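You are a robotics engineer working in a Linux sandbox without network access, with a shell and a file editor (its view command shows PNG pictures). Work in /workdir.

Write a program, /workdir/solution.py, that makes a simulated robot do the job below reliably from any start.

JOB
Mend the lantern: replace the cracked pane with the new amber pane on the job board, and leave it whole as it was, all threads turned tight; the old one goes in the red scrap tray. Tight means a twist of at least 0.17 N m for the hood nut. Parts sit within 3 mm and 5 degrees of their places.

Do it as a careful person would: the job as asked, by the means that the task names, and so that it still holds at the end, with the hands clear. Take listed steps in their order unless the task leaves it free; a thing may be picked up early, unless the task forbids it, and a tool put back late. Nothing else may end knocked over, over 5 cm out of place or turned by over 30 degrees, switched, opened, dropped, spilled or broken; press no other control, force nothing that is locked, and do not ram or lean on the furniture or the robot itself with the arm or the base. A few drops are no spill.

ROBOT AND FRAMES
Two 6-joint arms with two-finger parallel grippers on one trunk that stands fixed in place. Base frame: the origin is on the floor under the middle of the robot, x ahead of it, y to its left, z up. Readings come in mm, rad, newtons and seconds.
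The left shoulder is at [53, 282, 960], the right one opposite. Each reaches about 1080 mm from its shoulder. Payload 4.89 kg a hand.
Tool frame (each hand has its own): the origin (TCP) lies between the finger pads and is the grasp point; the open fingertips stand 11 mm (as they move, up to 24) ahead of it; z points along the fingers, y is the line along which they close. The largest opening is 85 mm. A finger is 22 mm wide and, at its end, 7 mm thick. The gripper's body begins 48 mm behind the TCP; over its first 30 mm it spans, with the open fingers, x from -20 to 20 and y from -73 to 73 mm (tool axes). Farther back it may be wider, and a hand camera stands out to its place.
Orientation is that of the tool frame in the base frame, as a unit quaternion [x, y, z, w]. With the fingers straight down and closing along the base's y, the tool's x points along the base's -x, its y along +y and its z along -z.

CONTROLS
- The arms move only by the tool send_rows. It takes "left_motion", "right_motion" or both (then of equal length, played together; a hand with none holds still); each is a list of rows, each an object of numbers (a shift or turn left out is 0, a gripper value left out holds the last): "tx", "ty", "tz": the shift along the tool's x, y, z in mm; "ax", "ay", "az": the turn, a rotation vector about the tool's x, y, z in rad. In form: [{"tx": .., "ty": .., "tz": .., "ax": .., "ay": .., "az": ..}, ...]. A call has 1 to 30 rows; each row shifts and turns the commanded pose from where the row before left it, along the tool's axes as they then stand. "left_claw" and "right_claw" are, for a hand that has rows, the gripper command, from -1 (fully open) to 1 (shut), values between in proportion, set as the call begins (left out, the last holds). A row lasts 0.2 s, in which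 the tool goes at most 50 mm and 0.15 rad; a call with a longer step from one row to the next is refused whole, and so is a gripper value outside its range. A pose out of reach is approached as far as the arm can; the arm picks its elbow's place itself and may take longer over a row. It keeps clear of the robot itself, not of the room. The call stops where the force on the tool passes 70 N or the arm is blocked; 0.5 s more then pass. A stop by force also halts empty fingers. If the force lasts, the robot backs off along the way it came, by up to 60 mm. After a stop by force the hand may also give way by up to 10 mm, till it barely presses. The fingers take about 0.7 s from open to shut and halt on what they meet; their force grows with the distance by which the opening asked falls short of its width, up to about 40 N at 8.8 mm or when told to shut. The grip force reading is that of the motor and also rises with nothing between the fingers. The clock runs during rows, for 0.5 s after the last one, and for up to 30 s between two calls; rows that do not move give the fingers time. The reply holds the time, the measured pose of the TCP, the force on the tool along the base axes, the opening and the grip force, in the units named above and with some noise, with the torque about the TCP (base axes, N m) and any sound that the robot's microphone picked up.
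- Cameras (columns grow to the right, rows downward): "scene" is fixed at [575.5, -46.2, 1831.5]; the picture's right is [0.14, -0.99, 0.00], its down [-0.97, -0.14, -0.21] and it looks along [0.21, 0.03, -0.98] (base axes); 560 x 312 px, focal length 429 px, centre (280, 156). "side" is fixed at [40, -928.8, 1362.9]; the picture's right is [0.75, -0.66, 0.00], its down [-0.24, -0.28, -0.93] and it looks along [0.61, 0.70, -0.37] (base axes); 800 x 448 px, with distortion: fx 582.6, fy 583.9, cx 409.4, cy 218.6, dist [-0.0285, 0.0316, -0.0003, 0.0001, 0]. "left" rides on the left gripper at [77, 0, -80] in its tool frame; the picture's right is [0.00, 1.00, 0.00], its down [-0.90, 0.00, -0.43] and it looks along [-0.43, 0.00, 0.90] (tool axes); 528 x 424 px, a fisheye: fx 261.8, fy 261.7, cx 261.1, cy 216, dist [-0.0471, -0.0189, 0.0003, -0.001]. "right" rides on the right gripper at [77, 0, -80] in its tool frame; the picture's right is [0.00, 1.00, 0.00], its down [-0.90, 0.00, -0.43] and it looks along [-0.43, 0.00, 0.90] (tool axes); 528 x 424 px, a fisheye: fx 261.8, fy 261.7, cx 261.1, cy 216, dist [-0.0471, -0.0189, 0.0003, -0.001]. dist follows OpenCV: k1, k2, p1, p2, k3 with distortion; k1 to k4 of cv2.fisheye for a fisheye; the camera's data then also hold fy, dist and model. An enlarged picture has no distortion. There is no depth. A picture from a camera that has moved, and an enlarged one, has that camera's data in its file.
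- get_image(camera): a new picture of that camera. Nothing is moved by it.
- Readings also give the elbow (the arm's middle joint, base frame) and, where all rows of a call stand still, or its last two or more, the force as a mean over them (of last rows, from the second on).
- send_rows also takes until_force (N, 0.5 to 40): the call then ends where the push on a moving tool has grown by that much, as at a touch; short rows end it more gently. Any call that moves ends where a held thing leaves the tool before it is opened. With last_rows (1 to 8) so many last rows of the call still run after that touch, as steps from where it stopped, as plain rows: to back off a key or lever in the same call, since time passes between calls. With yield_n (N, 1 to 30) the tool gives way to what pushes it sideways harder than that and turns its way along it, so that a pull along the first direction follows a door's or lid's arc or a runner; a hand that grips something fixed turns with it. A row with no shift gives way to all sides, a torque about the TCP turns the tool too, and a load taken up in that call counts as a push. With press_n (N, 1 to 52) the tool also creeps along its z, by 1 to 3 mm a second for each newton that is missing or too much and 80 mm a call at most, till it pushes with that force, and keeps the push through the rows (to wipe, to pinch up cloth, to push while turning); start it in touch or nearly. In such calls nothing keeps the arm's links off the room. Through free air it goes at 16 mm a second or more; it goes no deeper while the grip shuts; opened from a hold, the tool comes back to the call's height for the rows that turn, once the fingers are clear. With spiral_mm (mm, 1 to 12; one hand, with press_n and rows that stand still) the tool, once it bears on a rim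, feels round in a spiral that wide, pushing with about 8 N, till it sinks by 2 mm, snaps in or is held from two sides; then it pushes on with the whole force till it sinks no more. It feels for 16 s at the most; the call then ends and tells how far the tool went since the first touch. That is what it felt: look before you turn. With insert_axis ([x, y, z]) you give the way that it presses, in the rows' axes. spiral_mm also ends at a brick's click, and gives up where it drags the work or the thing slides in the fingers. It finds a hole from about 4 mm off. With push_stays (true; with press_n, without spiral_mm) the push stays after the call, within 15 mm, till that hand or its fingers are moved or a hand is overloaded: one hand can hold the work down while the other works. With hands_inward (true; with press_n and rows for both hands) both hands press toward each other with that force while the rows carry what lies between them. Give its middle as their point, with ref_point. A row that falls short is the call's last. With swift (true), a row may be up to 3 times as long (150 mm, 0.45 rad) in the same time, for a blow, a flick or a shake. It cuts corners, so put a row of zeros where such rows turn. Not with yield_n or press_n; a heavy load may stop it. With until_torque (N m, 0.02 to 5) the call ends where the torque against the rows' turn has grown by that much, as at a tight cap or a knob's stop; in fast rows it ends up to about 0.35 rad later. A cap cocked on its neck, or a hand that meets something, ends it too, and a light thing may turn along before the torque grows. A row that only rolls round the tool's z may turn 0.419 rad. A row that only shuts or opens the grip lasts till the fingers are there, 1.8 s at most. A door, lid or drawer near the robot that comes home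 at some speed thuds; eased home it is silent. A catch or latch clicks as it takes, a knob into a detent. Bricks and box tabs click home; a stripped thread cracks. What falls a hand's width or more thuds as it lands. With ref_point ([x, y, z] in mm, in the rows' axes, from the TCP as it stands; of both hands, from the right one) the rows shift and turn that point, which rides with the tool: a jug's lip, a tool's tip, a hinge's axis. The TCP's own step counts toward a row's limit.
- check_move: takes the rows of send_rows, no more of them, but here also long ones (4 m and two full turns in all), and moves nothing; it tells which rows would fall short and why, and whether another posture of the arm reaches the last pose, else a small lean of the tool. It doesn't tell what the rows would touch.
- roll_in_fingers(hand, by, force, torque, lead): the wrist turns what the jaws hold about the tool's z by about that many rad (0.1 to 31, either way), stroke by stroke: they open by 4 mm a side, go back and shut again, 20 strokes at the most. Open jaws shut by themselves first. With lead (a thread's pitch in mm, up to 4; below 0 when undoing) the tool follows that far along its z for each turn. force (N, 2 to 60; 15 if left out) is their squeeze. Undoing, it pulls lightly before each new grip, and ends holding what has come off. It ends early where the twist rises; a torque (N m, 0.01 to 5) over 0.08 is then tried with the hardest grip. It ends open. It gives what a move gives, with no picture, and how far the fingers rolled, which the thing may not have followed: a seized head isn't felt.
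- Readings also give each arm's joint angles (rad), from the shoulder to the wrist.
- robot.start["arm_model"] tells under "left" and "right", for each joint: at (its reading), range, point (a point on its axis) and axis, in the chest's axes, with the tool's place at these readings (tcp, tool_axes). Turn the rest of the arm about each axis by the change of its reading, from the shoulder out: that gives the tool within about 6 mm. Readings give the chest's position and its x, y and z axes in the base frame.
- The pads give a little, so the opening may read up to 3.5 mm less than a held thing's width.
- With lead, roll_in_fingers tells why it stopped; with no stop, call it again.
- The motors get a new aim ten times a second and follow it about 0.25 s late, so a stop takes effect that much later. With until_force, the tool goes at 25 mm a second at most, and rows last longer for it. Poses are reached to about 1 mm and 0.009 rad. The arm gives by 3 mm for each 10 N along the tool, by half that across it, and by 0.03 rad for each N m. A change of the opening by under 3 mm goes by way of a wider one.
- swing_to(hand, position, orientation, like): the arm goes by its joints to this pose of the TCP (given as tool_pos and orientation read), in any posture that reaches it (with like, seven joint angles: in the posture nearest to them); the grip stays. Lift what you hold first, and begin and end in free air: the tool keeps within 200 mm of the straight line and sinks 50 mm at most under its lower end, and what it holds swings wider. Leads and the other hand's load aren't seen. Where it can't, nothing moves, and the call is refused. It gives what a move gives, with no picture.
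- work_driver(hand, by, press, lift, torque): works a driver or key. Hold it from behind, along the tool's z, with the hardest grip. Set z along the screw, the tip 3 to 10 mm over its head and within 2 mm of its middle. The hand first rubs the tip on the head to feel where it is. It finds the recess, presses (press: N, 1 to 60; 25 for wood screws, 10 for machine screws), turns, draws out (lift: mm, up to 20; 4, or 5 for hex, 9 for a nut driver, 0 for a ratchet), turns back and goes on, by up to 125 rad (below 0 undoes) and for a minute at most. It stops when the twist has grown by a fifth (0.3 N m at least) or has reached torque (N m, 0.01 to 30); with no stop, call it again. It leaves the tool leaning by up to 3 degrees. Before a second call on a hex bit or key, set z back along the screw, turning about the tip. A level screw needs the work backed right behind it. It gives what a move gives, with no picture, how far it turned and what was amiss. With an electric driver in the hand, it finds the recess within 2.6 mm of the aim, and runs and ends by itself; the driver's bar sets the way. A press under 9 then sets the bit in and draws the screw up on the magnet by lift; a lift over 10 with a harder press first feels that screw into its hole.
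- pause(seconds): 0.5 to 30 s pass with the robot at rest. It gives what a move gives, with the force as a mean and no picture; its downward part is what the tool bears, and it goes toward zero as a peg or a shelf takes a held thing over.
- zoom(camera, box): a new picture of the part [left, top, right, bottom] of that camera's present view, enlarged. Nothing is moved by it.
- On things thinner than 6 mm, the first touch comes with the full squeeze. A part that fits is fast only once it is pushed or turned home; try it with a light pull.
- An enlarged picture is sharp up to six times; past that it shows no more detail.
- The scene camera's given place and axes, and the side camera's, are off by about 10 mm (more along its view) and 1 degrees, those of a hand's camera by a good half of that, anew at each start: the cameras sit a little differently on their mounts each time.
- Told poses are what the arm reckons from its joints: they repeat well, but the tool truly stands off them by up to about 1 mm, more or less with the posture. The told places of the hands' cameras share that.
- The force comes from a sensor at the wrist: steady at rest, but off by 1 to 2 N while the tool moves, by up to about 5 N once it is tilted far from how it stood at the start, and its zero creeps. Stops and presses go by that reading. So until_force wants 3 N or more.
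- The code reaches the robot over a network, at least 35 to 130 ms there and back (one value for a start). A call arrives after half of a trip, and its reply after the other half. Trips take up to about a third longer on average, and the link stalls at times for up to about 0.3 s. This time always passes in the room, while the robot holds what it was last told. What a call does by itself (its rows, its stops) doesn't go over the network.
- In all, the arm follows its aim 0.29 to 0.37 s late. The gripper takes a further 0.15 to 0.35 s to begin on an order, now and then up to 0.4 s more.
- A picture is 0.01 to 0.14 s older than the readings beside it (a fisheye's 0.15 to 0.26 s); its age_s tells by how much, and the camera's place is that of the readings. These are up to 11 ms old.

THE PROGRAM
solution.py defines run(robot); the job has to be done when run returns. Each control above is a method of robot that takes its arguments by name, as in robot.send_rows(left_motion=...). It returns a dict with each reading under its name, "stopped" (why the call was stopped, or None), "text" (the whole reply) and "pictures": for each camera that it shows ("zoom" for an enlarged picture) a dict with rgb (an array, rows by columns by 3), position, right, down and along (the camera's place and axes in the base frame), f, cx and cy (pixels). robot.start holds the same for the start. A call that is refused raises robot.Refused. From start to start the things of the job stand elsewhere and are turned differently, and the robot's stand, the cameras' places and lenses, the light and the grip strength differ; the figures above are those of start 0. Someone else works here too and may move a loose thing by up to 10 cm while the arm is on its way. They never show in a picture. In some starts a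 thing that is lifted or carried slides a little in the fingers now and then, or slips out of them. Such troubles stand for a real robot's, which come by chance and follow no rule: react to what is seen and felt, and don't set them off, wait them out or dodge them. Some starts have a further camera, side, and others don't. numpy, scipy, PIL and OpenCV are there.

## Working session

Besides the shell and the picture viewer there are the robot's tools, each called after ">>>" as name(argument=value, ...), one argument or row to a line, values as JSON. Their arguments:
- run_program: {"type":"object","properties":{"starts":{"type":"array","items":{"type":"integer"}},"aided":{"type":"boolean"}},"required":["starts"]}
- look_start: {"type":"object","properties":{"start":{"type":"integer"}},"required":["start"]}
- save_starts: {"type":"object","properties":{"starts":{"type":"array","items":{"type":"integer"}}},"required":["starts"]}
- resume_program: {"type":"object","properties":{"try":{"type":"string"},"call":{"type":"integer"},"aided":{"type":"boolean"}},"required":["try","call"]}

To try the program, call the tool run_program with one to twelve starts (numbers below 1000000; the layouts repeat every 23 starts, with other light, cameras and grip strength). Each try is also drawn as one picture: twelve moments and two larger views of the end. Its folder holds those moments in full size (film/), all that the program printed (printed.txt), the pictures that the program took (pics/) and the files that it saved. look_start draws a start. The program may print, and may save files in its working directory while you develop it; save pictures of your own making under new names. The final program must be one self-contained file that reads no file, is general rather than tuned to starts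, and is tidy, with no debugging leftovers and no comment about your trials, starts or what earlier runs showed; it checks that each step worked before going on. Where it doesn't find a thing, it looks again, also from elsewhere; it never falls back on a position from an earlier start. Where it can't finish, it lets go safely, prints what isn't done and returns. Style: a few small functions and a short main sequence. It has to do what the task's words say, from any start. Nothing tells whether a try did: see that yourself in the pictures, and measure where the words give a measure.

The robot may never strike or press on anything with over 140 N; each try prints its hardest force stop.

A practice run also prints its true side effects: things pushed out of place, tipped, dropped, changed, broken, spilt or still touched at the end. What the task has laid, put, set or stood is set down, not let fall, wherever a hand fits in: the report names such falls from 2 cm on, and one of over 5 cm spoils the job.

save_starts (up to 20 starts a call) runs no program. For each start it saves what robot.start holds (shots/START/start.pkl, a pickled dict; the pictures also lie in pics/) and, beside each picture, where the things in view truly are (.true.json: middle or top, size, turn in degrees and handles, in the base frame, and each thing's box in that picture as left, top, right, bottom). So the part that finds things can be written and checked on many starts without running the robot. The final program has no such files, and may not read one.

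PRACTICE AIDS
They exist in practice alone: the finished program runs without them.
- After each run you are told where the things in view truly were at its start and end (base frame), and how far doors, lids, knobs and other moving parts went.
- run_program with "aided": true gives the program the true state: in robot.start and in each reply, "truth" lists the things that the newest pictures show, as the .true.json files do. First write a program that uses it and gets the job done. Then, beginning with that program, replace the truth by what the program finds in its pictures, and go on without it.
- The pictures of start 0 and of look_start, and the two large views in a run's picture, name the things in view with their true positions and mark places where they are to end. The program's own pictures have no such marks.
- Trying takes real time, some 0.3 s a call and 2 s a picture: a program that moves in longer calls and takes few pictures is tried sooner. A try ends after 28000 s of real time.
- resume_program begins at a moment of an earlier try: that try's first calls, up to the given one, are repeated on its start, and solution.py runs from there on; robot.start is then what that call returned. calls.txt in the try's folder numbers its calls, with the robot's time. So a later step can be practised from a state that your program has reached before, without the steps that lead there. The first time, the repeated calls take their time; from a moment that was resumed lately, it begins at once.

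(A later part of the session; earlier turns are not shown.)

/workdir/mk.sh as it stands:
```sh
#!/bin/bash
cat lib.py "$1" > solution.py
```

View /workdir/v/a.png

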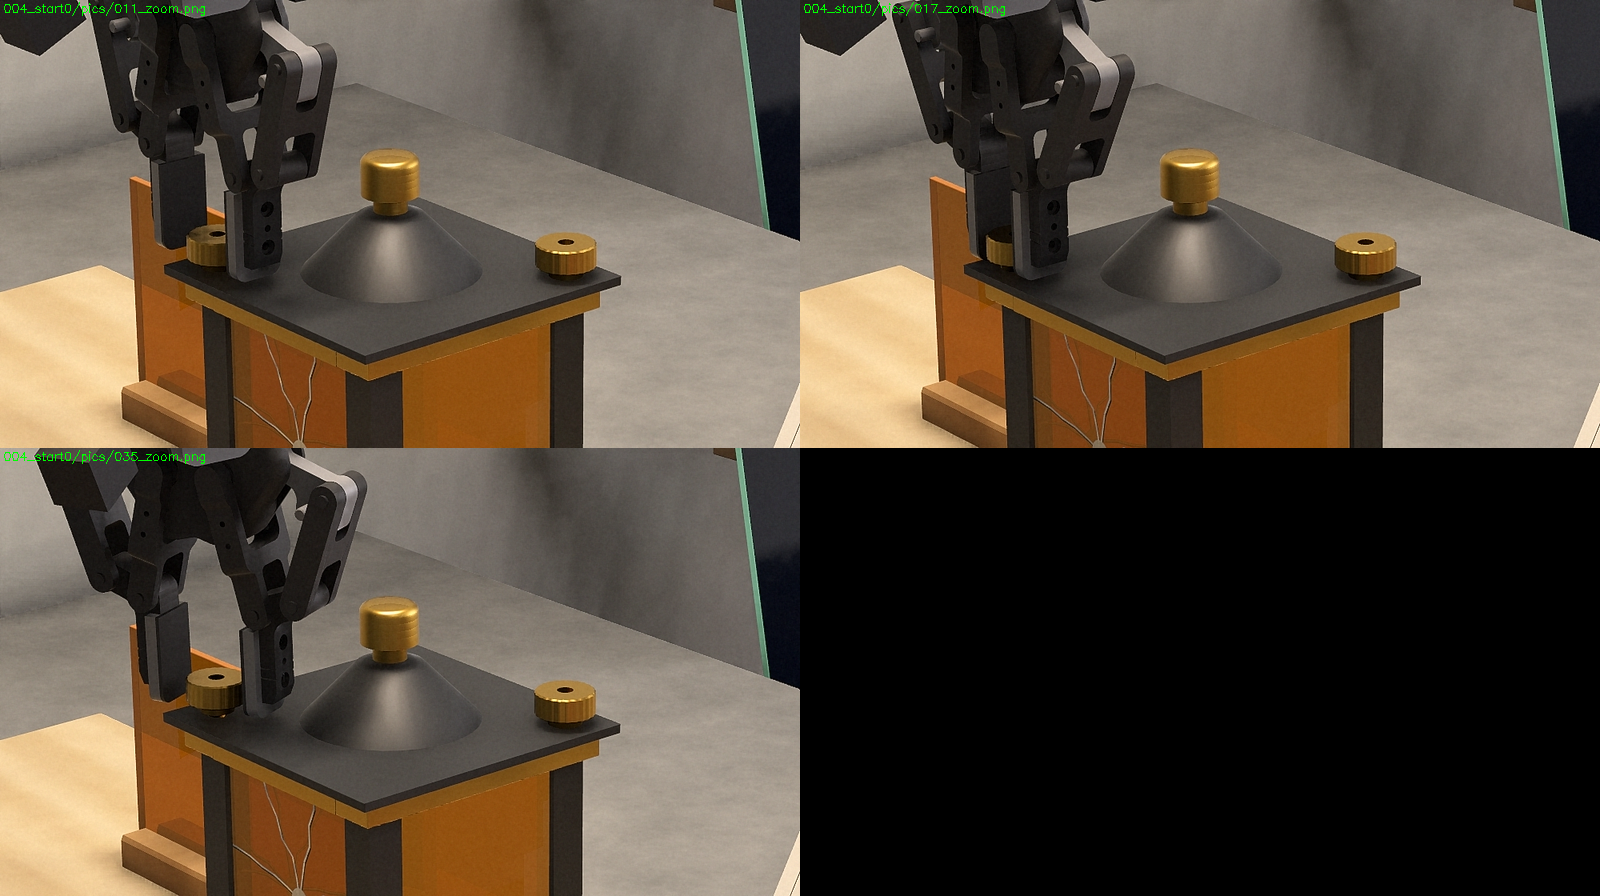

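```bash
cd /workdir; cat > lib.py <<'E'
import numpy as np, cv2
from scipy.spatial.transform import Rotation as Rot
UP = np.array([0, 0, 1.0])
STILL = {'tx': 0.0}

def down(yaw=0.0, pitch=0.0):
    """fingers down; yaw about base z (deg); pitch>0 tips the fingers away from the camera's side"""
    return Rot.from_euler('z', yaw, degrees=True) * Rot.from_euler('y', 180 - pitch, degrees=True)

class Arm:
    def __init__(s, robot, name):
        s.r, s.n, s.last = robot, name, robot.start
        s.sync()
    def sync(s): s.p, s.R = s.pos, s.rot
    @property
    def pos(s): return np.array(s.last[s.n + '_tool_pos'], float)
    @property
    def rot(s): return Rot.from_quat(s.last[s.n + '_orientation'])
    @property
    def force(s): return np.array(s.last.get(s.n + '_mean force', s.last[s.n + '_wrist_force']), float)
    @property
    def torque(s): return np.array(s.last[s.n + '_ft_torque'], float)
    @property
    def opening(s): return s.last[s.n + '_opening']
    def rows(s, poses):
        p, R, out = s.p, s.R, []
        for q, Q in poses:
            out.append(dict(zip(('tx', 'ty', 'tz', 'ax', 'ay', 'az'), map(float, [*R.inv().apply(q - p), *(R.inv() * Q).as_rotvec()]))))
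            p, R = q, Q
        return out
    def line(s, pos, rot, step=40, turn=0.14):
        rv = (s.R.inv() * rot).as_rotvec()
        n = max(1, int(np.ceil(max(np.linalg.norm(pos - s.p) / step, np.linalg.norm(rv) / turn))))
        return [(s.p + (pos - s.p) * k / n, s.R * Rot.from_rotvec(rv * k / n)) for k in range(1, n + 1)]
    def follow(s, poses, claw=None, still=0, **kw):
        poses = list(poses) + [poses[-1]] * still
        for i in range(0, len(poses), 30):
            a = {s.n + '_motion': s.rows(poses[i:i + 30]), **kw}
            if claw is not None: a[s.n + '_claw'] = float(claw)
            s.last = s.r.send_rows(**a)
            s.p, s.R = poses[i:i + 30][-1]
            if s.last['stopped'] or 'press_n' in kw or 'yield_n' in kw:
                s.sync()
                if s.last['stopped']: break
        return s.last['stopped']
    def move(s, pos=None, rot=None, step=40, **kw):
        pos = s.p if pos is None else np.array(pos, float)
        return s.follow(s.line(pos, s.R if rot is None else rot, step), **kw)
    def grip(s, width, n=1):
        return s.follow([(s.p, s.R)] * n, claw=np.clip(1 - width / 42.5, -1, 1))
    def turn(s, centre, angle, rise=0.0, step=0.14, **kw):
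        n = max(1, int(np.ceil(abs(angle) / step)))
        poses = []
        for k in range(1, n + 1):
            Z = Rot.from_rotvec(UP * angle * k / n)
            poses.append((centre + Z.apply(s.p - centre) + UP * rise * k / n, Z * s.R))
        return s.follow(poses, **kw)
    def place(s, point, rot, ahead=18, **kw):
        return s.move(np.array(point, float) - rot.apply([0, 0, ahead]), rot, **kw)
    def show(s, tag=''):
        e = s.rot.as_euler('ZYX', degrees=True)
        print(f"{tag} t={s.last['t']} pos", s.pos, 'err', np.round(s.pos - s.p, 1), np.round((s.rot*s.R.inv()).as_rotvec(degrees=True), 1), 'F', s.force, 'T', s.torque, 'op', s.opening, 'gf', s.last[s.n+'_gripper_force'], [l[:150] for l in s.last['text'].split('\n') if not l.startswith(('left','right','t:','chest'))])

def things(reply, *names):
    for t in reply.get('truth', []):
        if t['name'] in names: print('    ', t['name'], t['centre'], t['yaw'], t['tilt'], t['foot_top_z'], {k:v for k,v in t.items() if k not in('name','centre','top','size','yaw','foot_top_z','box','tilt')} or '')
E
cat > e3.py <<'E'
def unscrew(A, c, heading, lean, half):
    c = np.array(c, float)
    R0 = down(heading - half, lean)
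    A.place(c + [0, 0, 60], R0, claw=0.2)
    A.place(c + [0, 0, 2], R0, step=15, still=2); A.show('at')
    a = np.radians(2 * half)
    for k in range(30):
        A.grip(0); A.show('shut')
        A.turn(c, a, rise=a / 6.283, still=2); A.show('turned')
        f0 = A.force
        A.move(A.p + UP * 1.5, still=3); A.show('pull')
        if A.force[2] - f0[2] > -1.5:
            A.move(A.p + UP * 3, still=3); A.show('pull more')
            break
        A.move(A.p - UP * 1.5)
        A.grip(34); A.show('open')
        A.turn(c, -a)
    print('strokes', k + 1)
    things(A.r.get_image(camera='scene'), 'hood nut')
    A.r.zoom(camera='side', box=[320, 160, 440, 240])
    A.move(A.p + UP * 15, step=10); A.show('up')
    A.r.zoom(camera='side', box=[320, 160, 440, 240])
    A.r.get_image(camera=A.n)
    A.r.zoom(camera=A.n, box=[210, 230, 310, 330])

def setdown(A, xy, z, ahead=18):
    A.move(A.p + UP * 30)
    A.move([xy[0], xy[1], A.p[2]])
    A.place([xy[0], xy[1], z + 8], A.R, ahead=ahead, still=2); A.show('over')
    A.move(A.p - UP * 15, step=2, until_force=3); A.show('down')
    A.grip(40); A.show('open')
    A.move(A.p + UP * 80)

def run(robot):
    L, R = Arm(robot, 'left'), Arm(robot, 'right')
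    unscrew(L, [775, 100, 908], -20, 0, 90)
    setdown(L, [680, 150], 762)
    L.move(L.p + UP * 200); L.move([600, 300, 1050], down())
    things(robot.get_image(camera='scene'), 'hood nut')
    unscrew(R, [875, 0, 908], 20, 15, 55)
    setdown(R, [680, -50], 762)
    R.move(R.p + UP * 200); R.move([600, -300, 1050], down())
    things(robot.get_image(camera='scene'), 'hood nut')
E
./mk.sh e3.py
```

```text
(no output)
```

>>> run_program(
  starts=[0],
  aided=true,
)

```text
start 0: the program ran to its end; ended at 210 s after 96 calls; force stops 1, the hardest at 70 N; side effects: lantern frame was pushed out of place; picture: runs/005_start0/film.png
truly, at the start (base frame, mm): amber pane middle [865.0, 250.0, 812.0], turned -90.0 degrees; amber pane middle [825.0, 0.0, 828.0], turned 0.0 degrees; amber pane middle [825.0, 100.0, 828.0], turned 0.0 degrees; brass keeper middle [825.0, 50.0, 892.0], turned -90.0 degrees; lantern hood middle [825.0, 50.0, 923.0], turned -90.0 degrees; hood nut middle [775.0, 100.0, 908.0], turned -90.0 degrees; hood nut middle [875.0, 0.0, 908.0], turned -90.0 degrees; cracked pane middle [775.0, 50.0, 828.0], turned -90.0 degrees; red scrap tray top [845.0, -240.0, 759.0], turned -90.0 degrees; lantern frame middle [824.0, 50.0, 830.0], turned -90.0 degrees; job board middle [795.0, 50.0, 755.0], turned -90.0 degrees
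truly, at the end (base frame, mm): amber pane middle [865.0, 250.0, 812.0], turned -90.0 degrees; amber pane middle [679.0, 7.0, 828.0], turned -87.0 degrees; amber pane middle [732.0, -41.0, 828.0], turned -177.0 degrees; brass keeper middle [729.0, 10.0, 892.0], turned -177.0 degrees; lantern hood middle [729.0, 10.0, 923.0], turned -177.0 degrees; hood nut middle [680.0, 150.0, 762.0], turned 86.0 degrees; hood nut middle [681.0, -44.0, 909.0], turned 120.0 degrees; cracked pane middle [726.0, 59.0, 828.0], turned -177.0 degrees; red scrap tray top [845.0, -240.0, 759.0], turned -90.0 degrees; scrap tray middle [845.0, -240.0, 770.0], turned -90.0 degrees; lantern frame middle [728.0, 10.0, 830.0], turned -177.0 degrees; job board middle [795.0, 50.0, 755.0], turned -90.0 degrees
55.0, 769.0] 
     hood nut [875.0, 0.0, 908.0] -90.0 0 [901.0, 915.0] 
at t=170.0 pos [870.7   3.3 927. ] err [-0.5  0.6 -0.4] [ 0.1 -0.1  0.2] F [0.26 0.85 0.45] T [-0.12  0.1  -0.02] op 33.9 gf 0.0 []
shut t=171.6 pos [870.7   3.3 927.2] err [-0.5  0.6 -0.2] [ 0.2 -0.1  0.2] F [0.28 0.68 0.67] T [-0.05  0.05  0.  ] op 24.8 gf 40.1 []
turned t=175.6 pos [873.9  -5.6 927.6] err [ 0.1 -1.1 -0.1] [ 0.1  0.2 -0.1] F [ 4.68 -2.23  0.42] T [-0.19  0.1  -0.05] op 24.8 gf 40.0 []
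pull t=177.4 pos [873.8  -5.5 927.6] err [ 0.  -1.  -1.6] [ 0.1  0.2 -0.1] F [ 4.09 -2.17 -1.17] T [-0.14  0.05 -0.05] op 24.8 gf 39.4 []
open t=180.6 pos [873.8  -5.5 927.6] err [ 0.  -1.  -0.1] [ 0.1  0.2 -0.1] F [-0.15  0.14  0.41] T [-0.07 -0.05  0.01] op 33.6 gf 0.1 []
shut t=185.8 pos [870.1   2.9 927.1] err [-1.1  0.2 -0.6] [-0.2 -0.2  0.1] F [0.79 0.97 1.08] T [ 0.01  0.06 -0.01] op 24.8 gf 39.7 []
turned t=189.8 pos [872.7  -5.8 927.6] err [-1.1 -1.3 -0.4] [ 0.  -0.2  0.2] F [ 4.39 -1.88  0.32] T [-0.19  0.03 -0.07] op 24.8 gf 39.8 []
pull t=191.4 pos [872.6  -5.7 927.6] err [-1.2 -1.2 -1.9] [ 0.  -0.2  0.2] F [ 3.95 -3.72 -1.13] T [-0.17  0.01 -0.03] op 24.8 gf 40.1 []
pull more t=193.0 pos [872.2  -5.7 927.8] err [-1.6 -1.2 -4.7] [-0.  -0.1  0.2] F [ 2.99 -1.97 -5.43] T [-0.25 -0.04 -0.04] op 24.8 gf 39.6 []
strokes 2
     hood nut [680.0, 150.0, 762.0] 86.0 0 [755.0, 769.0] 
     hood nut [873.0, 0.0, 909.0] 130.0 0 [902.0, 916.0] 
up t=194.7 pos [872.1  -4.2 946. ] err [-1.7  0.3 -1.5] [-0.3 -0.5  0.1] F [ -1.    1.2 -13.6] T [-0.32 -0.19  0.01] op 24.8 gf 40.0 []
over t=200.3 pos [679.3 -51.4 926. ] err [0. 0. 0.] [0. 0. 0.] F [-2.4  0.2 -6.4] T [-0.56 -0.12  0.07] op 24.1 gf 40.0 ['stops so far: 1, the hardest at 70 N', 'stopped in row 4 (right hand): the force on the tool passed its limit at 70 N (the readings are from after the stop); the commanded pose is now the me']
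down t=201.5 pos [679.6 -51.7 926.2] err [0. 0. 0.] [0. 0. 0.] F [  0.1   2.6 -10.7] T [-0.38 -0.06  0.08] op 24.1 gf 39.2 ['stops so far: 1, the hardest at 70 N', "stopped in row 3 (right hand): the force on the tool changed by as much as was asked; the commanded pose now lies on the row's line, as far along as t"]
open t=203.8 pos [680.3 -51.4 925.1] err [ 0.7  0.3 -1.1] [ 0.6  0.  -0.1] F [ 0.03  0.75 -1.13] T [-0.12  0.02  0.02] op 40.2 gf 0.1 ['stops so far: 1, the hardest at 70 N']
     hood nut [680.0, 150.0, 762.0] 86.0 0 [755.0, 769.0] 
     hood nut [681.0, -44.0, 909.0] 120.0 0 [902.0, 916.0]
```

```bash
cd /workdir; cut -c1-250 runs/005_start0/printed.txt | grep -v "^open"
```

```text
at t=5.6 pos [775.3 100.4 927.9] err [ 0.3  0.4 -0.1] [0.3 0.  0. ] F [0.39 0.12 0.71] T [-0.04  0.09  0.02] op 34.3 gf 0.1 []
shut t=7.0 pos [775.3 100.3 928. ] err [0.3 0.3 0. ] [0.3 0.  0. ] F [0.52 0.24 1.03] T [-0.09  0.05  0.05] op 24.5 gf 40.1 []
turned t=12.8 pos [774.8  99.  928.4] err [-0.2 -1.  -0.1] [-0.2  0.   0.5] F [ 0.1  -2.81  2.07] T [0.04 0.04 0.  ] op 24.5 gf 39.7 []
pull t=14.4 pos [774.9  99.  928.4] err [-0.1 -1.  -1.6] [-0.2  0.1  0.6] F [ 1.73 -3.24 -1.16] T [0.04 0.13 0.05] op 24.5 gf 40.0 []
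shut t=23.6 pos [775.  100.3 928. ] err [ 0.   0.3 -0.5] [-0.3 -0.2  0. ] F [ 0.28 -0.01  0.58] T [0.   0.02 0.  ] op 24.5 gf 39.5 []
turned t=29.4 pos [775.2  99.4 928.3] err [ 0.2 -0.6 -0.7] [-0.   0.3  0.2] F [ 1.49 -2.98  2.14] T [0.03 0.19 0.  ] op 24.5 gf 40.1 []
pull t=31.0 pos [775.2  99.4 928.3] err [ 0.2 -0.6 -2.2] [-0.   0.3  0.3] F [ 2.26 -2.61 -1.41] T [-0.05  0.13  0.02] op 24.5 gf 39.6 []
shut t=40.4 pos [775.2 100.7 927.7] err [ 0.2  0.7 -1.3] [-0.   0.3  0.3] F [0.75 0.24 1.02] T [-0.1   0.11  0.02] op 24.5 gf 39.9 []
turned t=46.2 pos [774.6  99.2 928.1] err [-0.4 -0.8 -1.4] [-0.3  0.1  0.4] F [-1.52 -2.05  0.45] T [-0.04  0.04 -0.01] op 24.5 gf 39.7 []
pull t=47.8 pos [774.6  99.2 928.1] err [-0.4 -0.8 -2.9] [-0.3  0.1  0.4] F [-1.75 -2.42 -1.22] T [0.01 0.11 0.01] op 24.5 gf 39.6 []
shut t=57.2 pos [775.3 100.1 927.7] err [ 0.3  0.1 -1.8] [0.3 0.  0. ] F [-0.08  0.59  0.69] T [-0.03  0.    0.03] op 24.5 gf 40.2 []
turned t=63.0 pos [775.1  99.5 928.2] err [ 0.1 -0.5 -1.8] [-0.1  0.2  0.3] F [ 1.22 -2.96  0.28] T [-0.07  0.09  0.  ] op 24.5 gf 39.9 []
pull t=64.6 pos [775.1  99.5 928.2] err [ 0.1 -0.5 -3.3] [-0.1  0.2  0.3] F [ 1.06 -3.23 -1.42] T [-0.07  0.01  0.  ] op 24.5 gf 39.3 []
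shut t=73.8 pos [775.  100.3 927.6] err [ 0.   0.3 -2.4] [-0.1  0.2  0. ] F [0.59 0.07 0.29] T [-0.03 -0.01  0.02] op 24.5 gf 39.9 []
turned t=79.6 pos [774.9  99.8 928.1] err [-0.1 -0.2 -2.4] [ 0.  -0.3 -0.1] F [0.51 0.22 0.24] T [-0.04  0.02  0.  ] op 24.5 gf 39.6 []
pull t=81.2 pos [774.9  99.8 928.1] err [-0.1 -0.2 -3.9] [ 0.  -0.3  0. ] F [ 0.48  0.15 -2.36] T [-0.02  0.05  0.01] op 24.5 gf 39.7 []
shut t=90.4 pos [775.  100.  927.9] err [ 0.   0.  -2.6] [-0.1  0.1  0. ] F [-0.14  0.52  0.86] T [-0.05  0.03 -0.01] op 24.5 gf 39.8 []
turned t=96.2 pos [775.  100.2 928.4] err [ 0.   0.2 -2.6] [-0.2 -0.1  0.3] F [0.53 0.39 2.92] T [-0.03  0.06 -0.02] op 24.5 gf 39.4 []
pull t=97.8 pos [775.  100.2 928.4] err [ 0.   0.2 -4.1] [-0.2 -0.1  0.2] F [ 0.73  0.06 -1.61] T [-0.05  0.02  0.03] op 24.5 gf 39.8 []
shut t=107.4 pos [774.8  99.9 927.9] err [-0.2 -0.1 -3.1] [-0.1 -0.1  0. ] F [0.76 0.05 0.63] T [-0.01  0.05  0.02] op 24.5 gf 39.5 []
turned t=113.2 pos [774.7  99.6 928.4] err [-0.3 -0.4 -3.1] [0.1 0.1 0.5] F [0.59 0.29 3.04] T [-0.02  0.13 -0.01] op 24.5 gf 39.5 []
pull t=114.8 pos [774.8  99.6 928.4] err [-0.2 -0.4 -4.6] [0.  0.2 0.3] F [ 0.94  0.05 -1.11] T [-0.05  0.07  0.03] op 24.5 gf 40.0 []
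shut t=124.0 pos [774.7 100.1 927.7] err [-0.3  0.1 -3.8] [0.  0.2 0. ] F [0.77 0.62 0.82] T [-0.09  0.12  0.02] op 24.5 gf 39.6 []
turned t=129.8 pos [774.7 100.3 928.2] err [-0.3  0.3 -3.8] [ 0.  -0.3  0.4] F [0.23 0.43 2.95] T [-0.01  0.11 -0.01] op 24.5 gf 39.7 []
pull t=131.4 pos [774.7 100.3 928.2] err [-0.3  0.3 -5.3] [ 0.  -0.3  0.3] F [ 0.59  0.2  -1.37] T [-0.01  0.04  0.04] op 24.5 gf 40.1 []
shut t=140.6 pos [774.7 100.3 927.5] err [-0.3  0.3 -4.5] [-0.1  0.1  0.2] F [0.67 0.11 0.62] T [-0.07  0.06  0.01] op 24.5 gf 39.6 []
turned t=146.4 pos [774.7 100.3 927.5] err [-0.3  0.3 -5. ] [ 0.1 -0.1  0. ] F [-0.21 -0.01  0.44] T [-0.02 -0.03  0.01] op 24.5 gf 39.8 []
pull t=148.0 pos [774.9 100.1 929.1] err [-0.1  0.1 -4.9] [ 0.1 -0.1  0. ] F [ 0.13 -0.11 -0.14] T [0.04 0.02 0.01] op 24.5 gf 39.4 []
pull more t=149.6 pos [774.6 100.3 932.2] err [-0.4  0.3 -4.8] [ 0.1 -0.1  0. ] F [-0.12  0.16  0.03] T [ 0.   -0.04  0.01] op 24.5 gf 40.0 []
strokes 9
     hood nut [775.0, 100.0, 916.0] 87.0 0 [909.0, 923.0] 
     hood nut [875.0, 0.0, 908.0] -90.0 0 [901.0, 915.0] 
up t=151.0 pos [774.8 100.1 947.2] err [-0.2  0.1 -4.8] [ 0.1 -0.1  0. ] F [-0.2  0.4  0.1] T [-0.06 -0.03 -0.01] op 24.5 gf 39.7 []
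over t=156.0 pos [679.7 149.8 783. ] err [-0.3 -0.2 -5. ] [ 0.1 -0.1  0. ] F [ 0.34 -0.17 -0.38] T [-0.02  0.03  0.02] op 24.5 gf 39.8 []
down t=157.6 pos [679.8 149.7 779.1] err [0. 0. 0.] [0. 0. 0.] F [-0.2  0.6  1.5] T [-0.1   0.   -0.01] op 24.5 gf 39.7 ["stopped in row 5 (left hand): the force on the tool changed by as much as was asked; the commanded pose now lies on the row's li
     hood nut [680.0, 150.0, 762.0] 86.0 0 [755.0, 769.0] 
     hood nut [875.0, 0.0, 908.0] -90.0 0 [901.0, 915.0] 
at t=170.0 pos [870.7   3.3 927. ] err [-0.5  0.6 -0.4] [ 0.1 -0.1  0.2] F [0.26 0.85 0.45] T [-0.12  0.1  -0.02] op 33.9 gf 0.0 []
shut t=171.6 pos [870.7   3.3 927.2] err [-0.5  0.6 -0.2] [ 0.2 -0.1  0.2] F [0.28 0.68 0.67] T [-0.05  0.05  0.  ] op 24.8 gf 40.1 []
turned t=175.6 pos [873.9  -5.6 927.6] err [ 0.1 -1.1 -0.1] [ 0.1  0.2 -0.1] F [ 4.68 -2.23  0.42] T [-0.19  0.1  -0.05] op 24.8 gf 40.0 []
pull t=177.4 pos [873.8  -5.5 927.6] err [ 0.  -1.  -1.6] [ 0.1  0.2 -0.1] F [ 4.09 -2.17 -1.17] T [-0.14  0.05 -0.05] op 24.8 gf 39.4 []
shut t=185.8 pos [870.1   2.9 927.1] err [-1.1  0.2 -0.6] [-0.2 -0.2  0.1] F [0.79 0.97 1.08] T [ 0.01  0.06 -0.01] op 24.8 gf 39.7 []
turned t=189.8 pos [872.7  -5.8 927.6] err [-1.1 -1.3 -0.4] [ 0.  -0.2  0.2] F [ 4.39 -1.88  0.32] T [-0.19  0.03 -0.07] op 24.8 gf 39.8 []
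pull t=191.4 pos [872.6  -5.7 927.6] err [-1.2 -1.2 -1.9] [ 0.  -0.2  0.2] F [ 3.95 -3.72 -1.13] T [-0.17  0.01 -0.03] op 24.8 gf 40.1 []
pull more t=193.0 pos [872.2  -5.7 927.8] err [-1.6 -1.2 -4.7] [-0.  -0.1  0.2] F [ 2.99 -1.97 -5.43] T [-0.25 -0.04 -0.04] op 24.8 gf 39.6 []
strokes 2
     hood nut [680.0, 150.0, 762.0] 86.0 0 [755.0, 769.0] 
     hood nut [873.0, 0.0, 909.0] 130.0 0 [902.0, 916.0] 
up t=194.7 pos [872.1  -4.2 946. ] err [-1.7  0.3 -1.5] [-0.3 -0.5  0.1] F [ -1.    1.2 -13.6] T [-0.32 -0.19  0.01] op 24.8 gf 40.0 []
over t=200.3 pos [679.3 -51.4 926. ] err [0. 0. 0.] [0. 0. 0.] F [-2.4  0.2 -6.4] T [-0.56 -0.12  0.07] op 24.1 gf 40.0 ['stops so far: 1, the hardest at 70 N', 'stopped in row 4 (right hand): the force on the tool passed its limit at 70 N (the readi
down t=201.5 pos [679.6 -51.7 926.2] err [0. 0. 0.] [0. 0. 0.] F [  0.1   2.6 -10.7] T [-0.38 -0.06  0.08] op 24.1 gf 39.2 ['stops so far: 1, the hardest at 70 N', "stopped in row 3 (right hand): the force on the tool changed by as much as was asked;
     hood nut [680.0, 150.0, 762.0] 86.0 0 [755.0, 769.0] 
     hood nut [681.0, -44.0, 909.0] 120.0 0 [902.0, 916.0] 
```

```bash
cd /workdir; cat > e4.py <<'E'
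def run(robot):
    L, R = Arm(robot, 'left'), Arm(robot, 'right')
    L.move([700, 200, 1000], down(), still=3); L.show('at')
    def raw(rows, **kw):
        L.last = robot.send_rows(left_motion=rows, **kw); L.show(str(rows[0])+str(len(rows)))
    for v in (0.02, 0.04, 0.06, 0.14, -0.04, -0.06, -0.14):
        raw([{'tz': v}] * 20)
    for v in (0.2, 0.2, 0.2, 0.2, -0.2, -0.2, -0.2, -0.2):
        raw([{'tx': v}] + [STILL])
    raw([{'az': 0.0004}] * 28)
    raw([{'az': -0.0014}] * 28)
    L.sync()
    raw([STILL], left_claw=1.0)
    raw([STILL], left_claw=0.2)
    raw([STILL], left_claw=1.0)
    raw([{'az':0.41}]*7, left_claw=1.0)
    raw([{'az':-0.41}]*14, left_claw=1.0)
    raw([{'az':0.41}]*7, left_claw=1.0)
    for k in range(3):
        L.move([800, 100, 1000], down(), still=2); L.show('a')
        L.move([700, 200, 1000], down(30, 15), still=2); L.show('b')
E
./mk.sh e4.py
```

```text
(no output)
```

>>> run_program(
  starts=[0],
  aided=true,
)

```text
start 0: the program ran to its end; ended at 84 s after 30 calls; force stops 0; side effects: none; picture: runs/006_start0/film.png
truly, at the start (base frame, mm): amber pane middle [865.0, 250.0, 812.0], turned -90.0 degrees; amber pane middle [825.0, 0.0, 828.0], turned 0.0 degrees; amber pane middle [825.0, 100.0, 828.0], turned 0.0 degrees; brass keeper middle [825.0, 50.0, 892.0], turned -90.0 degrees; lantern hood middle [825.0, 50.0, 923.0], turned -90.0 degrees; hood nut middle [775.0, 100.0, 908.0], turned -90.0 degrees; hood nut middle [875.0, 0.0, 908.0], turned -90.0 degrees; cracked pane middle [775.0, 50.0, 828.0], turned -90.0 degrees; red scrap tray top [845.0, -240.0, 759.0], turned -90.0 degrees; lantern frame middle [824.0, 50.0, 830.0], turned -90.0 degrees; job board middle [795.0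, 50.0, 755.0], turned -90.0 degrees
truly, at the end (base frame, mm): amber pane middle [865.0, 250.0, 812.0], turned -90.0 degrees; amber pane middle [825.0, 0.0, 828.0], turned 0.0 degrees; amber pane middle [825.0, 100.0, 828.0], turned 0.0 degrees; brass keeper middle [825.0, 50.0, 892.0], turned -90.0 degrees; lantern hood middle [825.0, 50.0, 923.0], turned -90.0 degrees; hood nut middle [775.0, 100.0, 908.0], turned -90.0 degrees; hood nut middle [875.0, 0.0, 908.0], turned -90.0 degrees; cracked pane middle [775.0, 50.0, 828.0], turned -90.0 degrees; red scrap tray top [845.0, -240.0, 759.0], turned -90.0 degrees; lantern frame middle [824.0, 50.0, 830.0], turned -90.0 degrees; job board middle [795.0, 50.0, 755.0], turned -90.0 degrees
 [0.4 0.5 0.4] T [-0.07  0.05  0.  ] op 85.0 gf 0.0 []
{'tx': -0.2}2 t=41.8 pos [699.2 200.  999.7] err [-0.8  0.  -0.3] [ 0.   0.  -0.1] F [0.7 0.3 0.8] T [-0.04  0.1   0.  ] op 85.0 gf 0.0 []
{'tx': -0.2}2 t=43.0 pos [699.2 200.  999.7] err [-0.8  0.  -0.3] [ 0.   0.  -0.1] F [0.5 0.2 1.1] T [-0.03  0.07  0.01] op 85.0 gf 0.1 []
{'tx': -0.2}2 t=44.2 pos [700.1 200.1 999.7] err [ 0.1  0.1 -0.3] [ 0.   0.  -0.1] F [ 0.3 -0.2  0.6] T [0.01 0.06 0.  ] op 85.0 gf 0.1 []
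{'tx': -0.2}2 t=45.4 pos [700.  200.1 999.8] err [ 0.   0.1 -0.2] [ 0.   0.  -0.1] F [ 0.3 -0.3  0.4] T [0.03 0.06 0.01] op 85.0 gf 0.0 []
{'az': 0.0004}28 t=51.8 pos [700.  200.  999.8] err [ 0.   0.  -0.2] [ 0.   0.  -0.6] F [ 0.3 -0.1  0.5] T [0.   0.05 0.01] op 85.0 gf 0.0 []
{'az': -0.0014}28 t=58.1 pos [700.  200.  999.8] err [ 0.   0.  -0.2] [-0.   0.   2.1] F [0.1 0.4 0.6] T [-0.05  0.03  0.  ] op 85.0 gf 0.0 []
{'tx': 0.0}1 t=60.2 pos [700.  200.  999.8] err [0. 0. 0.] [0. 0. 0.] F [0.26 0.54 0.27] T [-0.09  0.05  0.  ] op 0.0 gf 32.0 []
{'tx': 0.0}1 t=61.8 pos [700.  200.  999.8] err [0. 0. 0.] [0. 0. 0.] F [0.27 0.58 0.21] T [-0.09  0.05  0.01] op 33.9 gf 0.0 []
{'tx': 0.0}1 t=63.4 pos [700.  200.  999.8] err [0. 0. 0.] [0. 0. 0.] F [0.15 0.47 0.27] T [-0.05  0.03  0.02] op 0.0 gf 31.8 []
{'az': 0.41}7 t=65.6 pos [699.9 199.9 999.7] err [-0.1 -0.1 -0.1] [  -0.2    0.3 -164.8] F [0.2 0.  0.7] T [-0.02  0.03  0.  ] op 0.0 gf 31.8 []
{'az': -0.41}14 t=69.2 pos [700.4 199.9 999.9] err [ 0.4 -0.1  0.1] [  0.3   0.2 164. ] F [-0.4 -0.1  0.2] T [ 0.01 -0.06  0.02] op 0.0 gf 32.1 []
{'az': 0.41}7 t=71.4 pos [700.4 200.3 999.9] err [0.4 0.3 0.1] [-0.2 -0.  -0.2] F [ 0.9 -0.1  0.4] T [0.01 0.13 0.02] op 0.0 gf 32.2 []
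a t=73.4 pos [799.   99.3 999.7] err [-1.  -0.7 -0.3] [0.  0.1 0. ] F [ 0.33 -0.19  1.19] T [-0.06 -0.06  0.01] op 0.0 gf 32.1 []
b t=75.5 pos [ 699.9  200.8 1000.2] err [-0.1  0.8  0.2] [-0.2 -0.  -0.5] F [ 0.04 -0.55 -0.18] T [0.13 0.   0.03] op 0.0 gf 32.6 []
a t=77.7 pos [ 799.6   99.3 1000.2] err [-0.4 -0.7  0.2] [ 0.   0.2 -0.2] F [0.13 0.01 0.91] T [-0.06  0.01  0.01] op 0.0 gf 32.1 []
b t=79.9 pos [ 700.1  200.4 1000.4] err [0.1 0.4 0.4] [-0.1 -0.1 -0.3] F [ 0.12 -0.51 -0.27] T [0.15 0.07 0.04] op 0.0 gf 31.8 []
a t=82.2 pos [799.8  99.9 999.8] err [-0.2 -0.1 -0.2] [ 0.   0.1 -0.3] F [ 0.02 -0.03  0.89] T [-0.03  0.04  0.02] op 0.0 gf 32.5 []
b t=84.4 pos [700.2 200.3 999.8] err [ 0.2  0.3 -0.2] [-0.1 -0.2 -0.3] F [ 0.23 -0.38 -0.51] T [0.15 0.02 0.03] op 0.0 gf 32.2 []
```

```bash
cd /workdir; head -12 runs/006_start0/printed.txt | cut -c1-200
```

```text
at t=2.2 pos [700.3 200.2 999.5] err [ 0.3  0.2 -0.5] [ 0.   0.  -0.1] F [0.62 0.11 0.23] T [-0.03  0.    0.03] op 85.0 gf 0.1 []
{'tz': 0.02}20 t=7.0 pos [700.3 200.2 999.6] err [ 0.3  0.2 -0.4] [ 0.   0.  -0.1] F [0.27 0.41 0.4 ] T [-0.09  0.03  0.03] op 85.0 gf 0.1 []
{'tz': 0.04}20 t=11.8 pos [700.3 200.2 999.6] err [ 0.3  0.2 -0.4] [ 0.   0.  -0.1] F [0.3  0.32 0.24] T [-0.04  0.05  0.02] op 85.0 gf 0.1 []
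{'tz': 0.06}20 t=16.6 pos [700.3 200.2 997.7] err [ 0.3  0.2 -2.3] [ 0.   0.  -0.1] F [0.3 0.  0.2] T [0.01 0.05 0.03] op 85.0 gf 0.1 []
{'tz': 0.14}20 t=21.4 pos [700.6 200.1 995.7] err [ 0.6  0.1 -4.3] [ 0.   0.  -0.1] F [0.3 0.3 1.1] T [-0.05  0.04  0.02] op 85.0 gf 0.0 []
{'tz': -0.04}20 t=26.2 pos [700.6 200.1 995.7] err [ 0.6  0.1 -4.3] [ 0.   0.  -0.1] F [0.24 0.13 1.03] T [0.   0.02 0.01] op 85.0 gf 0.0 []
{'tz': -0.06}20 t=31.0 pos [700.4 200.2 997.8] err [ 0.4  0.2 -2.2] [ 0.   0.  -0.1] F [0.1 0.5 0.2] T [-0.08  0.03  0.02] op 85.0 gf 0.0 []
{'tz': -0.14}20 t=35.8 pos [700.2 200.2 999.9] err [ 0.2  0.2 -0.1] [ 0.   0.  -0.1] F [0.3 0.5 0.1] T [-0.08  0.05  0.02] op 85.0 gf 0.0 []
{'tx': 0.2}2 t=37.0 pos [700.2 200.1 999.9] err [ 0.2  0.1 -0.1] [ 0.   0.  -0.1] F [0.1 0.2 0.2] T [-0.03  0.02  0.  ] op 85.0 gf 0.2 []
{'tx': 0.2}2 t=38.2 pos [700.2 200.1 999.9] err [ 0.2  0.1 -0.1] [ 0.   0.  -0.1] F [0.1 0.1 0.2] T [-0.03  0.01 -0.02] op 85.0 gf 0.0 []
{'tx': 0.2}2 t=39.4 pos [699.2 200.  999.7] err [-0.8  0.  -0.3] [ 0.   0.  -0.1] F [0.4 0.4 0.4] T [-0.04  0.05  0.  ] op 85.0 gf 0.1 []
{'tx': 0.2}2 t=40.6 pos [699.2 200.  999.7] err [-0.8  0.  -0.3] [ 0.   0.  -0.1] F [0.4 0.5 0.4] T [-0.07  0.05  0.  ] op 85.0 gf 0.0 []
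```

```bash
cd /workdir; python3 - <<'E'
s=open('lib.py').read()
old=s[s.index("    def rows(s, poses):"):s.index("    def line(")]
new='''    def rows(s, poses):
        p, R, out = s.p, s.R, []
        for q, Q in poses:
            t, a = np.round(R.inv().apply(q - p), 1), np.round((R.inv() * Q).as_rotvec(), 3)
            if np.abs(t).max() < 0.15 and np.abs(a).max() < 0.0015: t, a = t * 0, a * 0
            out.append(dict(zip(('tx', 'ty', 'tz', 'ax', 'ay', 'az'), map(float, [*t, *a]))))
            p, R = p + R.apply(t), R * Rot.from_rotvec(a)
        return out, p, R
'''
s=s.replace(old,new)
s=s.replace("""            a = {s.n + '_motion': s.rows(poses[i:i + 30]), **kw}
""","""            rows, p, R = s.rows(poses[i:i + 30])
            a = {s.n + '_motion': rows, **kw}
""").replace("s.p, s.R = poses[i:i + 30][-1]","s.p, s.R = p, R")
old=s[s.index("    def turn("):s.index("    def place(")]
new='''    def arc(s, centre, angle, rise=0.0, step=0.14):
        n = max(1, int(np.ceil(abs(angle) / step)))
        poses = []
        for k in range(1, n + 1):
            Z = Rot.from_rotvec(UP * angle * k / n)
            poses.append((centre + Z.apply(s.p - centre) + UP * rise * k / n, Z * s.R))
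        return poses
    def here(s): return [(s.p, s.R)]
'''
s=s.replace(old,new)
s+='''
def claw(width): return float(np.clip(1 - width / 42.5, -1, 1))
def find(robot, name, near=None):
    T = [t for t in robot.get_image(camera='scene')['truth'] if t['name'] == name]
    if near is not None: T.sort(key=lambda t: np.linalg.norm(np.array(t['centre'])[:2] - near[:2]))
    return np.array(T[0]['centre']), T[0]['yaw']
def shot(A, point, size=100):
    """enlarged picture of the hand camera around a point"""
    R = A.rot; c = R.inv().apply(np.array(point) - A.pos) - [77, 0, -80]
    v = np.array([[0, 1, 0], [-0.9026, 0, -0.4305], [-0.4305, 0, 0.9026]]) @ c
    th = np.arctan2(np.hypot(*v[:2]), v[2]); r = 261.8 * th * (1 - 0.0471 * th**2 - 0.0189 * th**4)
    u = np.array([261.1, 216]) + r * v[:2] / np.hypot(*v[:2])
    u = np.clip(u, size/2, [528 - size/2, 424 - size/2])
    return A.r.zoom(camera=A.n, box=[int(u[0] - size/2), int(u[1] - size/2), int(u[0] + size/2), int(u[1] + size/2)])
'''
open('lib.py','w').write(s)
E
cat > e5.py <<'E'
def unscrew(A, c, heading, lean, half, step):
    c = np.array(c, float)
    A.place(c + [0, 0, 70], down(heading, lean), claw=claw(34))
    A.place(c + [0, 0, 70], down(heading - half, lean))
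    A.place(c + [0, 0, 0], A.R, step=20, still=2); A.show('at')
    a = np.radians(2 * half)
    for k in range(20):
        arc = A.arc(c, a, a / 6.283, step)
        A.follow(A.here() + arc, claw=1, swift=True, still=1); A.show('turned')
        z = A.pos[2]
        A.move(A.p + UP * 2.5, still=2); A.show('pull')
        if A.pos[2] - z > 1.3:
            break
        A.p = A.p
        arc = [(p - UP * 2.5, R) for p, R in A.arc(c, -a, 0, step)]
        A.follow(A.here() + arc, claw=claw(34), swift=True); A.show('back')
    print('strokes', k + 1)
    things(A.r.get_image(camera='scene'), 'hood nut', 'lantern hood')
    A.move(A.p + UP * 6, step=10, still=2); A.show('up')
    assert A.force[2] > -4
    A.follow([(p + UP * 15 * (i+1)/8, R) for i, (p, R) in enumerate(A.arc(c, -a/2, 0, a/16+1e-6))], swift=True)

def setdown(A, xy, z, ahead=18):
    A.move(A.p + UP * 20)
    A.move([xy[0], xy[1], A.p[2]])
    A.place([xy[0], xy[1], z + 5], A.R, ahead=ahead, still=2); A.show('over')
    A.move(A.p - UP * 15, step=2, until_force=3); A.show('down')
    A.grip(40); A.show('open')
    A.move(A.p + UP * 80)

def run(robot):
    L, R = Arm(robot, 'left'), Arm(robot, 'right')
    y = 0
    unscrew(L, [775, y + 50, 908], -20, 0, 150, 0.41)
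    setdown(L, [670, y + 30], 762)
    L.move(L.p + UP * 200); L.move([600, 300, 1050], down())
    unscrew(R, [875, y - 50, 908], 20, 13, 65, 0.28)
    setdown(R, [670, y - 40], 762)
    R.move(R.p + UP * 200); R.move([600, -300, 1050], down())
    things(robot.get_image(camera='scene'), 'hood nut', 'lantern hood')
E
./mk.sh e5.py
```

```text
(no output)
```

>>> run_program(
  starts=[1],
  aided=true,
)

```text
start 1: the program ran to its end; ended at 186 s after 78 calls; force stops 0; side effects: none; picture: runs/007_start1/film.png
truly, at the start (base frame, mm): amber pane middle [865.0, 200.0, 812.0], turned -90.0 degrees; amber pane middle [825.0, -50.0, 828.0], turned 0.0 degrees; amber pane middle [825.0, 50.0, 828.0], turned 0.0 degrees; brass keeper middle [825.0, 0.0, 892.0], turned -90.0 degrees; lantern hood middle [825.0, 0.0, 923.0], turned -90.0 degrees; hood nut middle [775.0, 50.0, 908.0], turned -90.0 degrees; hood nut middle [875.0, -50.0, 908.0], turned -90.0 degrees; cracked pane middle [775.0, 0.0, 828.0], turned -90.0 degrees; red scrap tray top [845.0, -290.0, 759.0], turned -90.0 degrees
truly, at the end (base frame, mm): amber pane middle [865.0, 200.0, 812.0], turned -90.0 degrees; amber pane middle [825.0, -50.0, 828.0], turned 0.0 degrees; amber pane middle [825.0, 50.0, 828.0], turned 0.0 degrees; brass keeper middle [825.0, 0.0, 892.0], turned -90.0 degrees; lantern hood middle [826.0, 0.0, 923.0], turned -90.0 degrees; hood nut middle [671.0, 30.0, 762.0], turned 178.0 degrees; hood nut middle [669.0, -39.0, 762.0], turned -35.0 degrees; cracked pane middle [775.0, 0.0, 828.0], turned -90.0 degrees; red scrap tray top [845.0, -290.0, 759.0], turned -90.0 degrees; scrap tray middle [845.0, -290.0, 770.0], turned -90.0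 degrees
5] err [0.2 0.2 0.1] [ 0.1 -0.   0.1] F [ 1.8 -0.3  0.1] T [-0.05  0.05  0.05] op 24.8 gf 41.9 []
pull t=145.2 pos [874.9 -53.5 928.5] err [ 0.2  0.2 -2.4] [ 0.1  0.  -0. ] F [ 0.22 -0.51 -4.73] T [ 0.03 -0.07  0.04] op 24.8 gf 41.8 []
back t=148.7 pos [872.5 -46.7 929. ] err [0.2 0.7 0.6] [-0.  -0.2 -0.1] F [-0.1 -0.1  0.6] T [ 0.   -0.01  0.02] op 34.5 gf 0.1 []
turned t=152.2 pos [874.8 -54.  928.7] err [ 0.1 -0.3 -0.1] [-0.1  0.  -0. ] F [-0.6 -4.2 -0.8] T [ 0.12  0.03 -0.01] op 24.0 gf 41.7 []
pull t=153.4 pos [874.9 -54.  928.7] err [ 0.2 -0.3 -2.5] [-0.1  0.  -0. ] F [-0.48 -4.24 -3.61] T [ 0.08 -0.1   0.  ] op 24.0 gf 41.4 []
back t=156.9 pos [871.9 -47.3 929. ] err [-0.4  0.1  0.2] [-0.1 -0.   0. ] F [ 0.  -0.2  0. ] T [0.   0.   0.01] op 34.0 gf 0.0 []
turned t=160.2 pos [874.7 -53.7 929.1] err [-0.1  0.  -0. ] [-0.1 -0.   0.1] F [ 0.4 -2.9  0. ] T [-0.1  -0.01 -0.02] op 24.8 gf 41.9 []
pull t=161.4 pos [874.7 -53.7 929.1] err [-0.1 -0.  -2.5] [-0.2 -0.   0.1] F [-0.1  -3.05 -3.76] T [-0.06 -0.06 -0.01] op 24.8 gf 41.6 []
back t=165.1 pos [872.5 -47.2 928.7] err [ 0.2  0.3 -0.4] [-0.2  0.  -0.1] F [ 0.5  0.  -0.4] T [-0.01  0.05  0.  ] op 34.5 gf 0.1 []
turned t=168.6 pos [874.4 -53.2 929.4] err [-0.4  0.4 -0.2] [-0.2 -0.2 -0.1] F [-0.7  0.2 -1. ] T [ 0.02 -0.11 -0.03] op 24.8 gf 42.0 []
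pull t=169.9 pos [874.3 -53.4 931.9] err [-0.5  0.2 -0.1] [-0.1 -0.3 -0.2] F [-0.33 -0.06 -1.01] T [ 0.04 -0.07  0.  ] op 24.8 gf 41.7 []
strokes 12
     lantern hood [826.0, 0.0, 923.0] -90.0 0 [897.0, 950.0] 
     hood nut [671.0, 30.0, 762.0] 178.0 0 [755.0, 769.0] 
     hood nut [875.0, -50.0, 915.0] 29.0 0 [908.0, 922.0] 
up t=171.2 pos [874.4 -53.3 938. ] err [-0.4  0.3  0. ] [-0.1 -0.3 -0.2] F [ 0.17 -0.11 -1.45] T [-0.03 -0.01  0.  ] op 24.8 gf 42.1 []
over t=178.3 pos [666.3 -41.2 784.6] err [0.1 0.2 0. ] [-0.2  0.1  0.1] F [ 0.26  0.05 -1.21] T [-0.04  0.    0.01] op 24.8 gf 42.1 []
down t=179.9 pos [666.  -41.3 780.5] err [0. 0. 0.] [0. 0. 0.] F [ 1.  -0.8 -0.4] T [0.13 0.07 0.04] op 24.8 gf 41.6 ["stopped in row 5 (right hand): the force on the tool changed by as much as was asked; the commanded pose now lies on the row's line, as far along as t"]
open t=181.2 pos [665.9 -41.3 780.5] err [-0.1  0.   0. ] [0. 0. 0.] F [ 0.44 -0.6  -0.27] T [0.01 0.02 0.02] op 40.5 gf 0.0 []
     lantern hood [826.0, 0.0, 923.0] -90.0 0 [897.0, 950.0] 
     hood nut [671.0, 30.0, 762.0] 178.0 0 [755.0, 769.0] 
     hood nut [669.0, -39.0, 762.0] -35.0 0 [755.0, 769.0]
```

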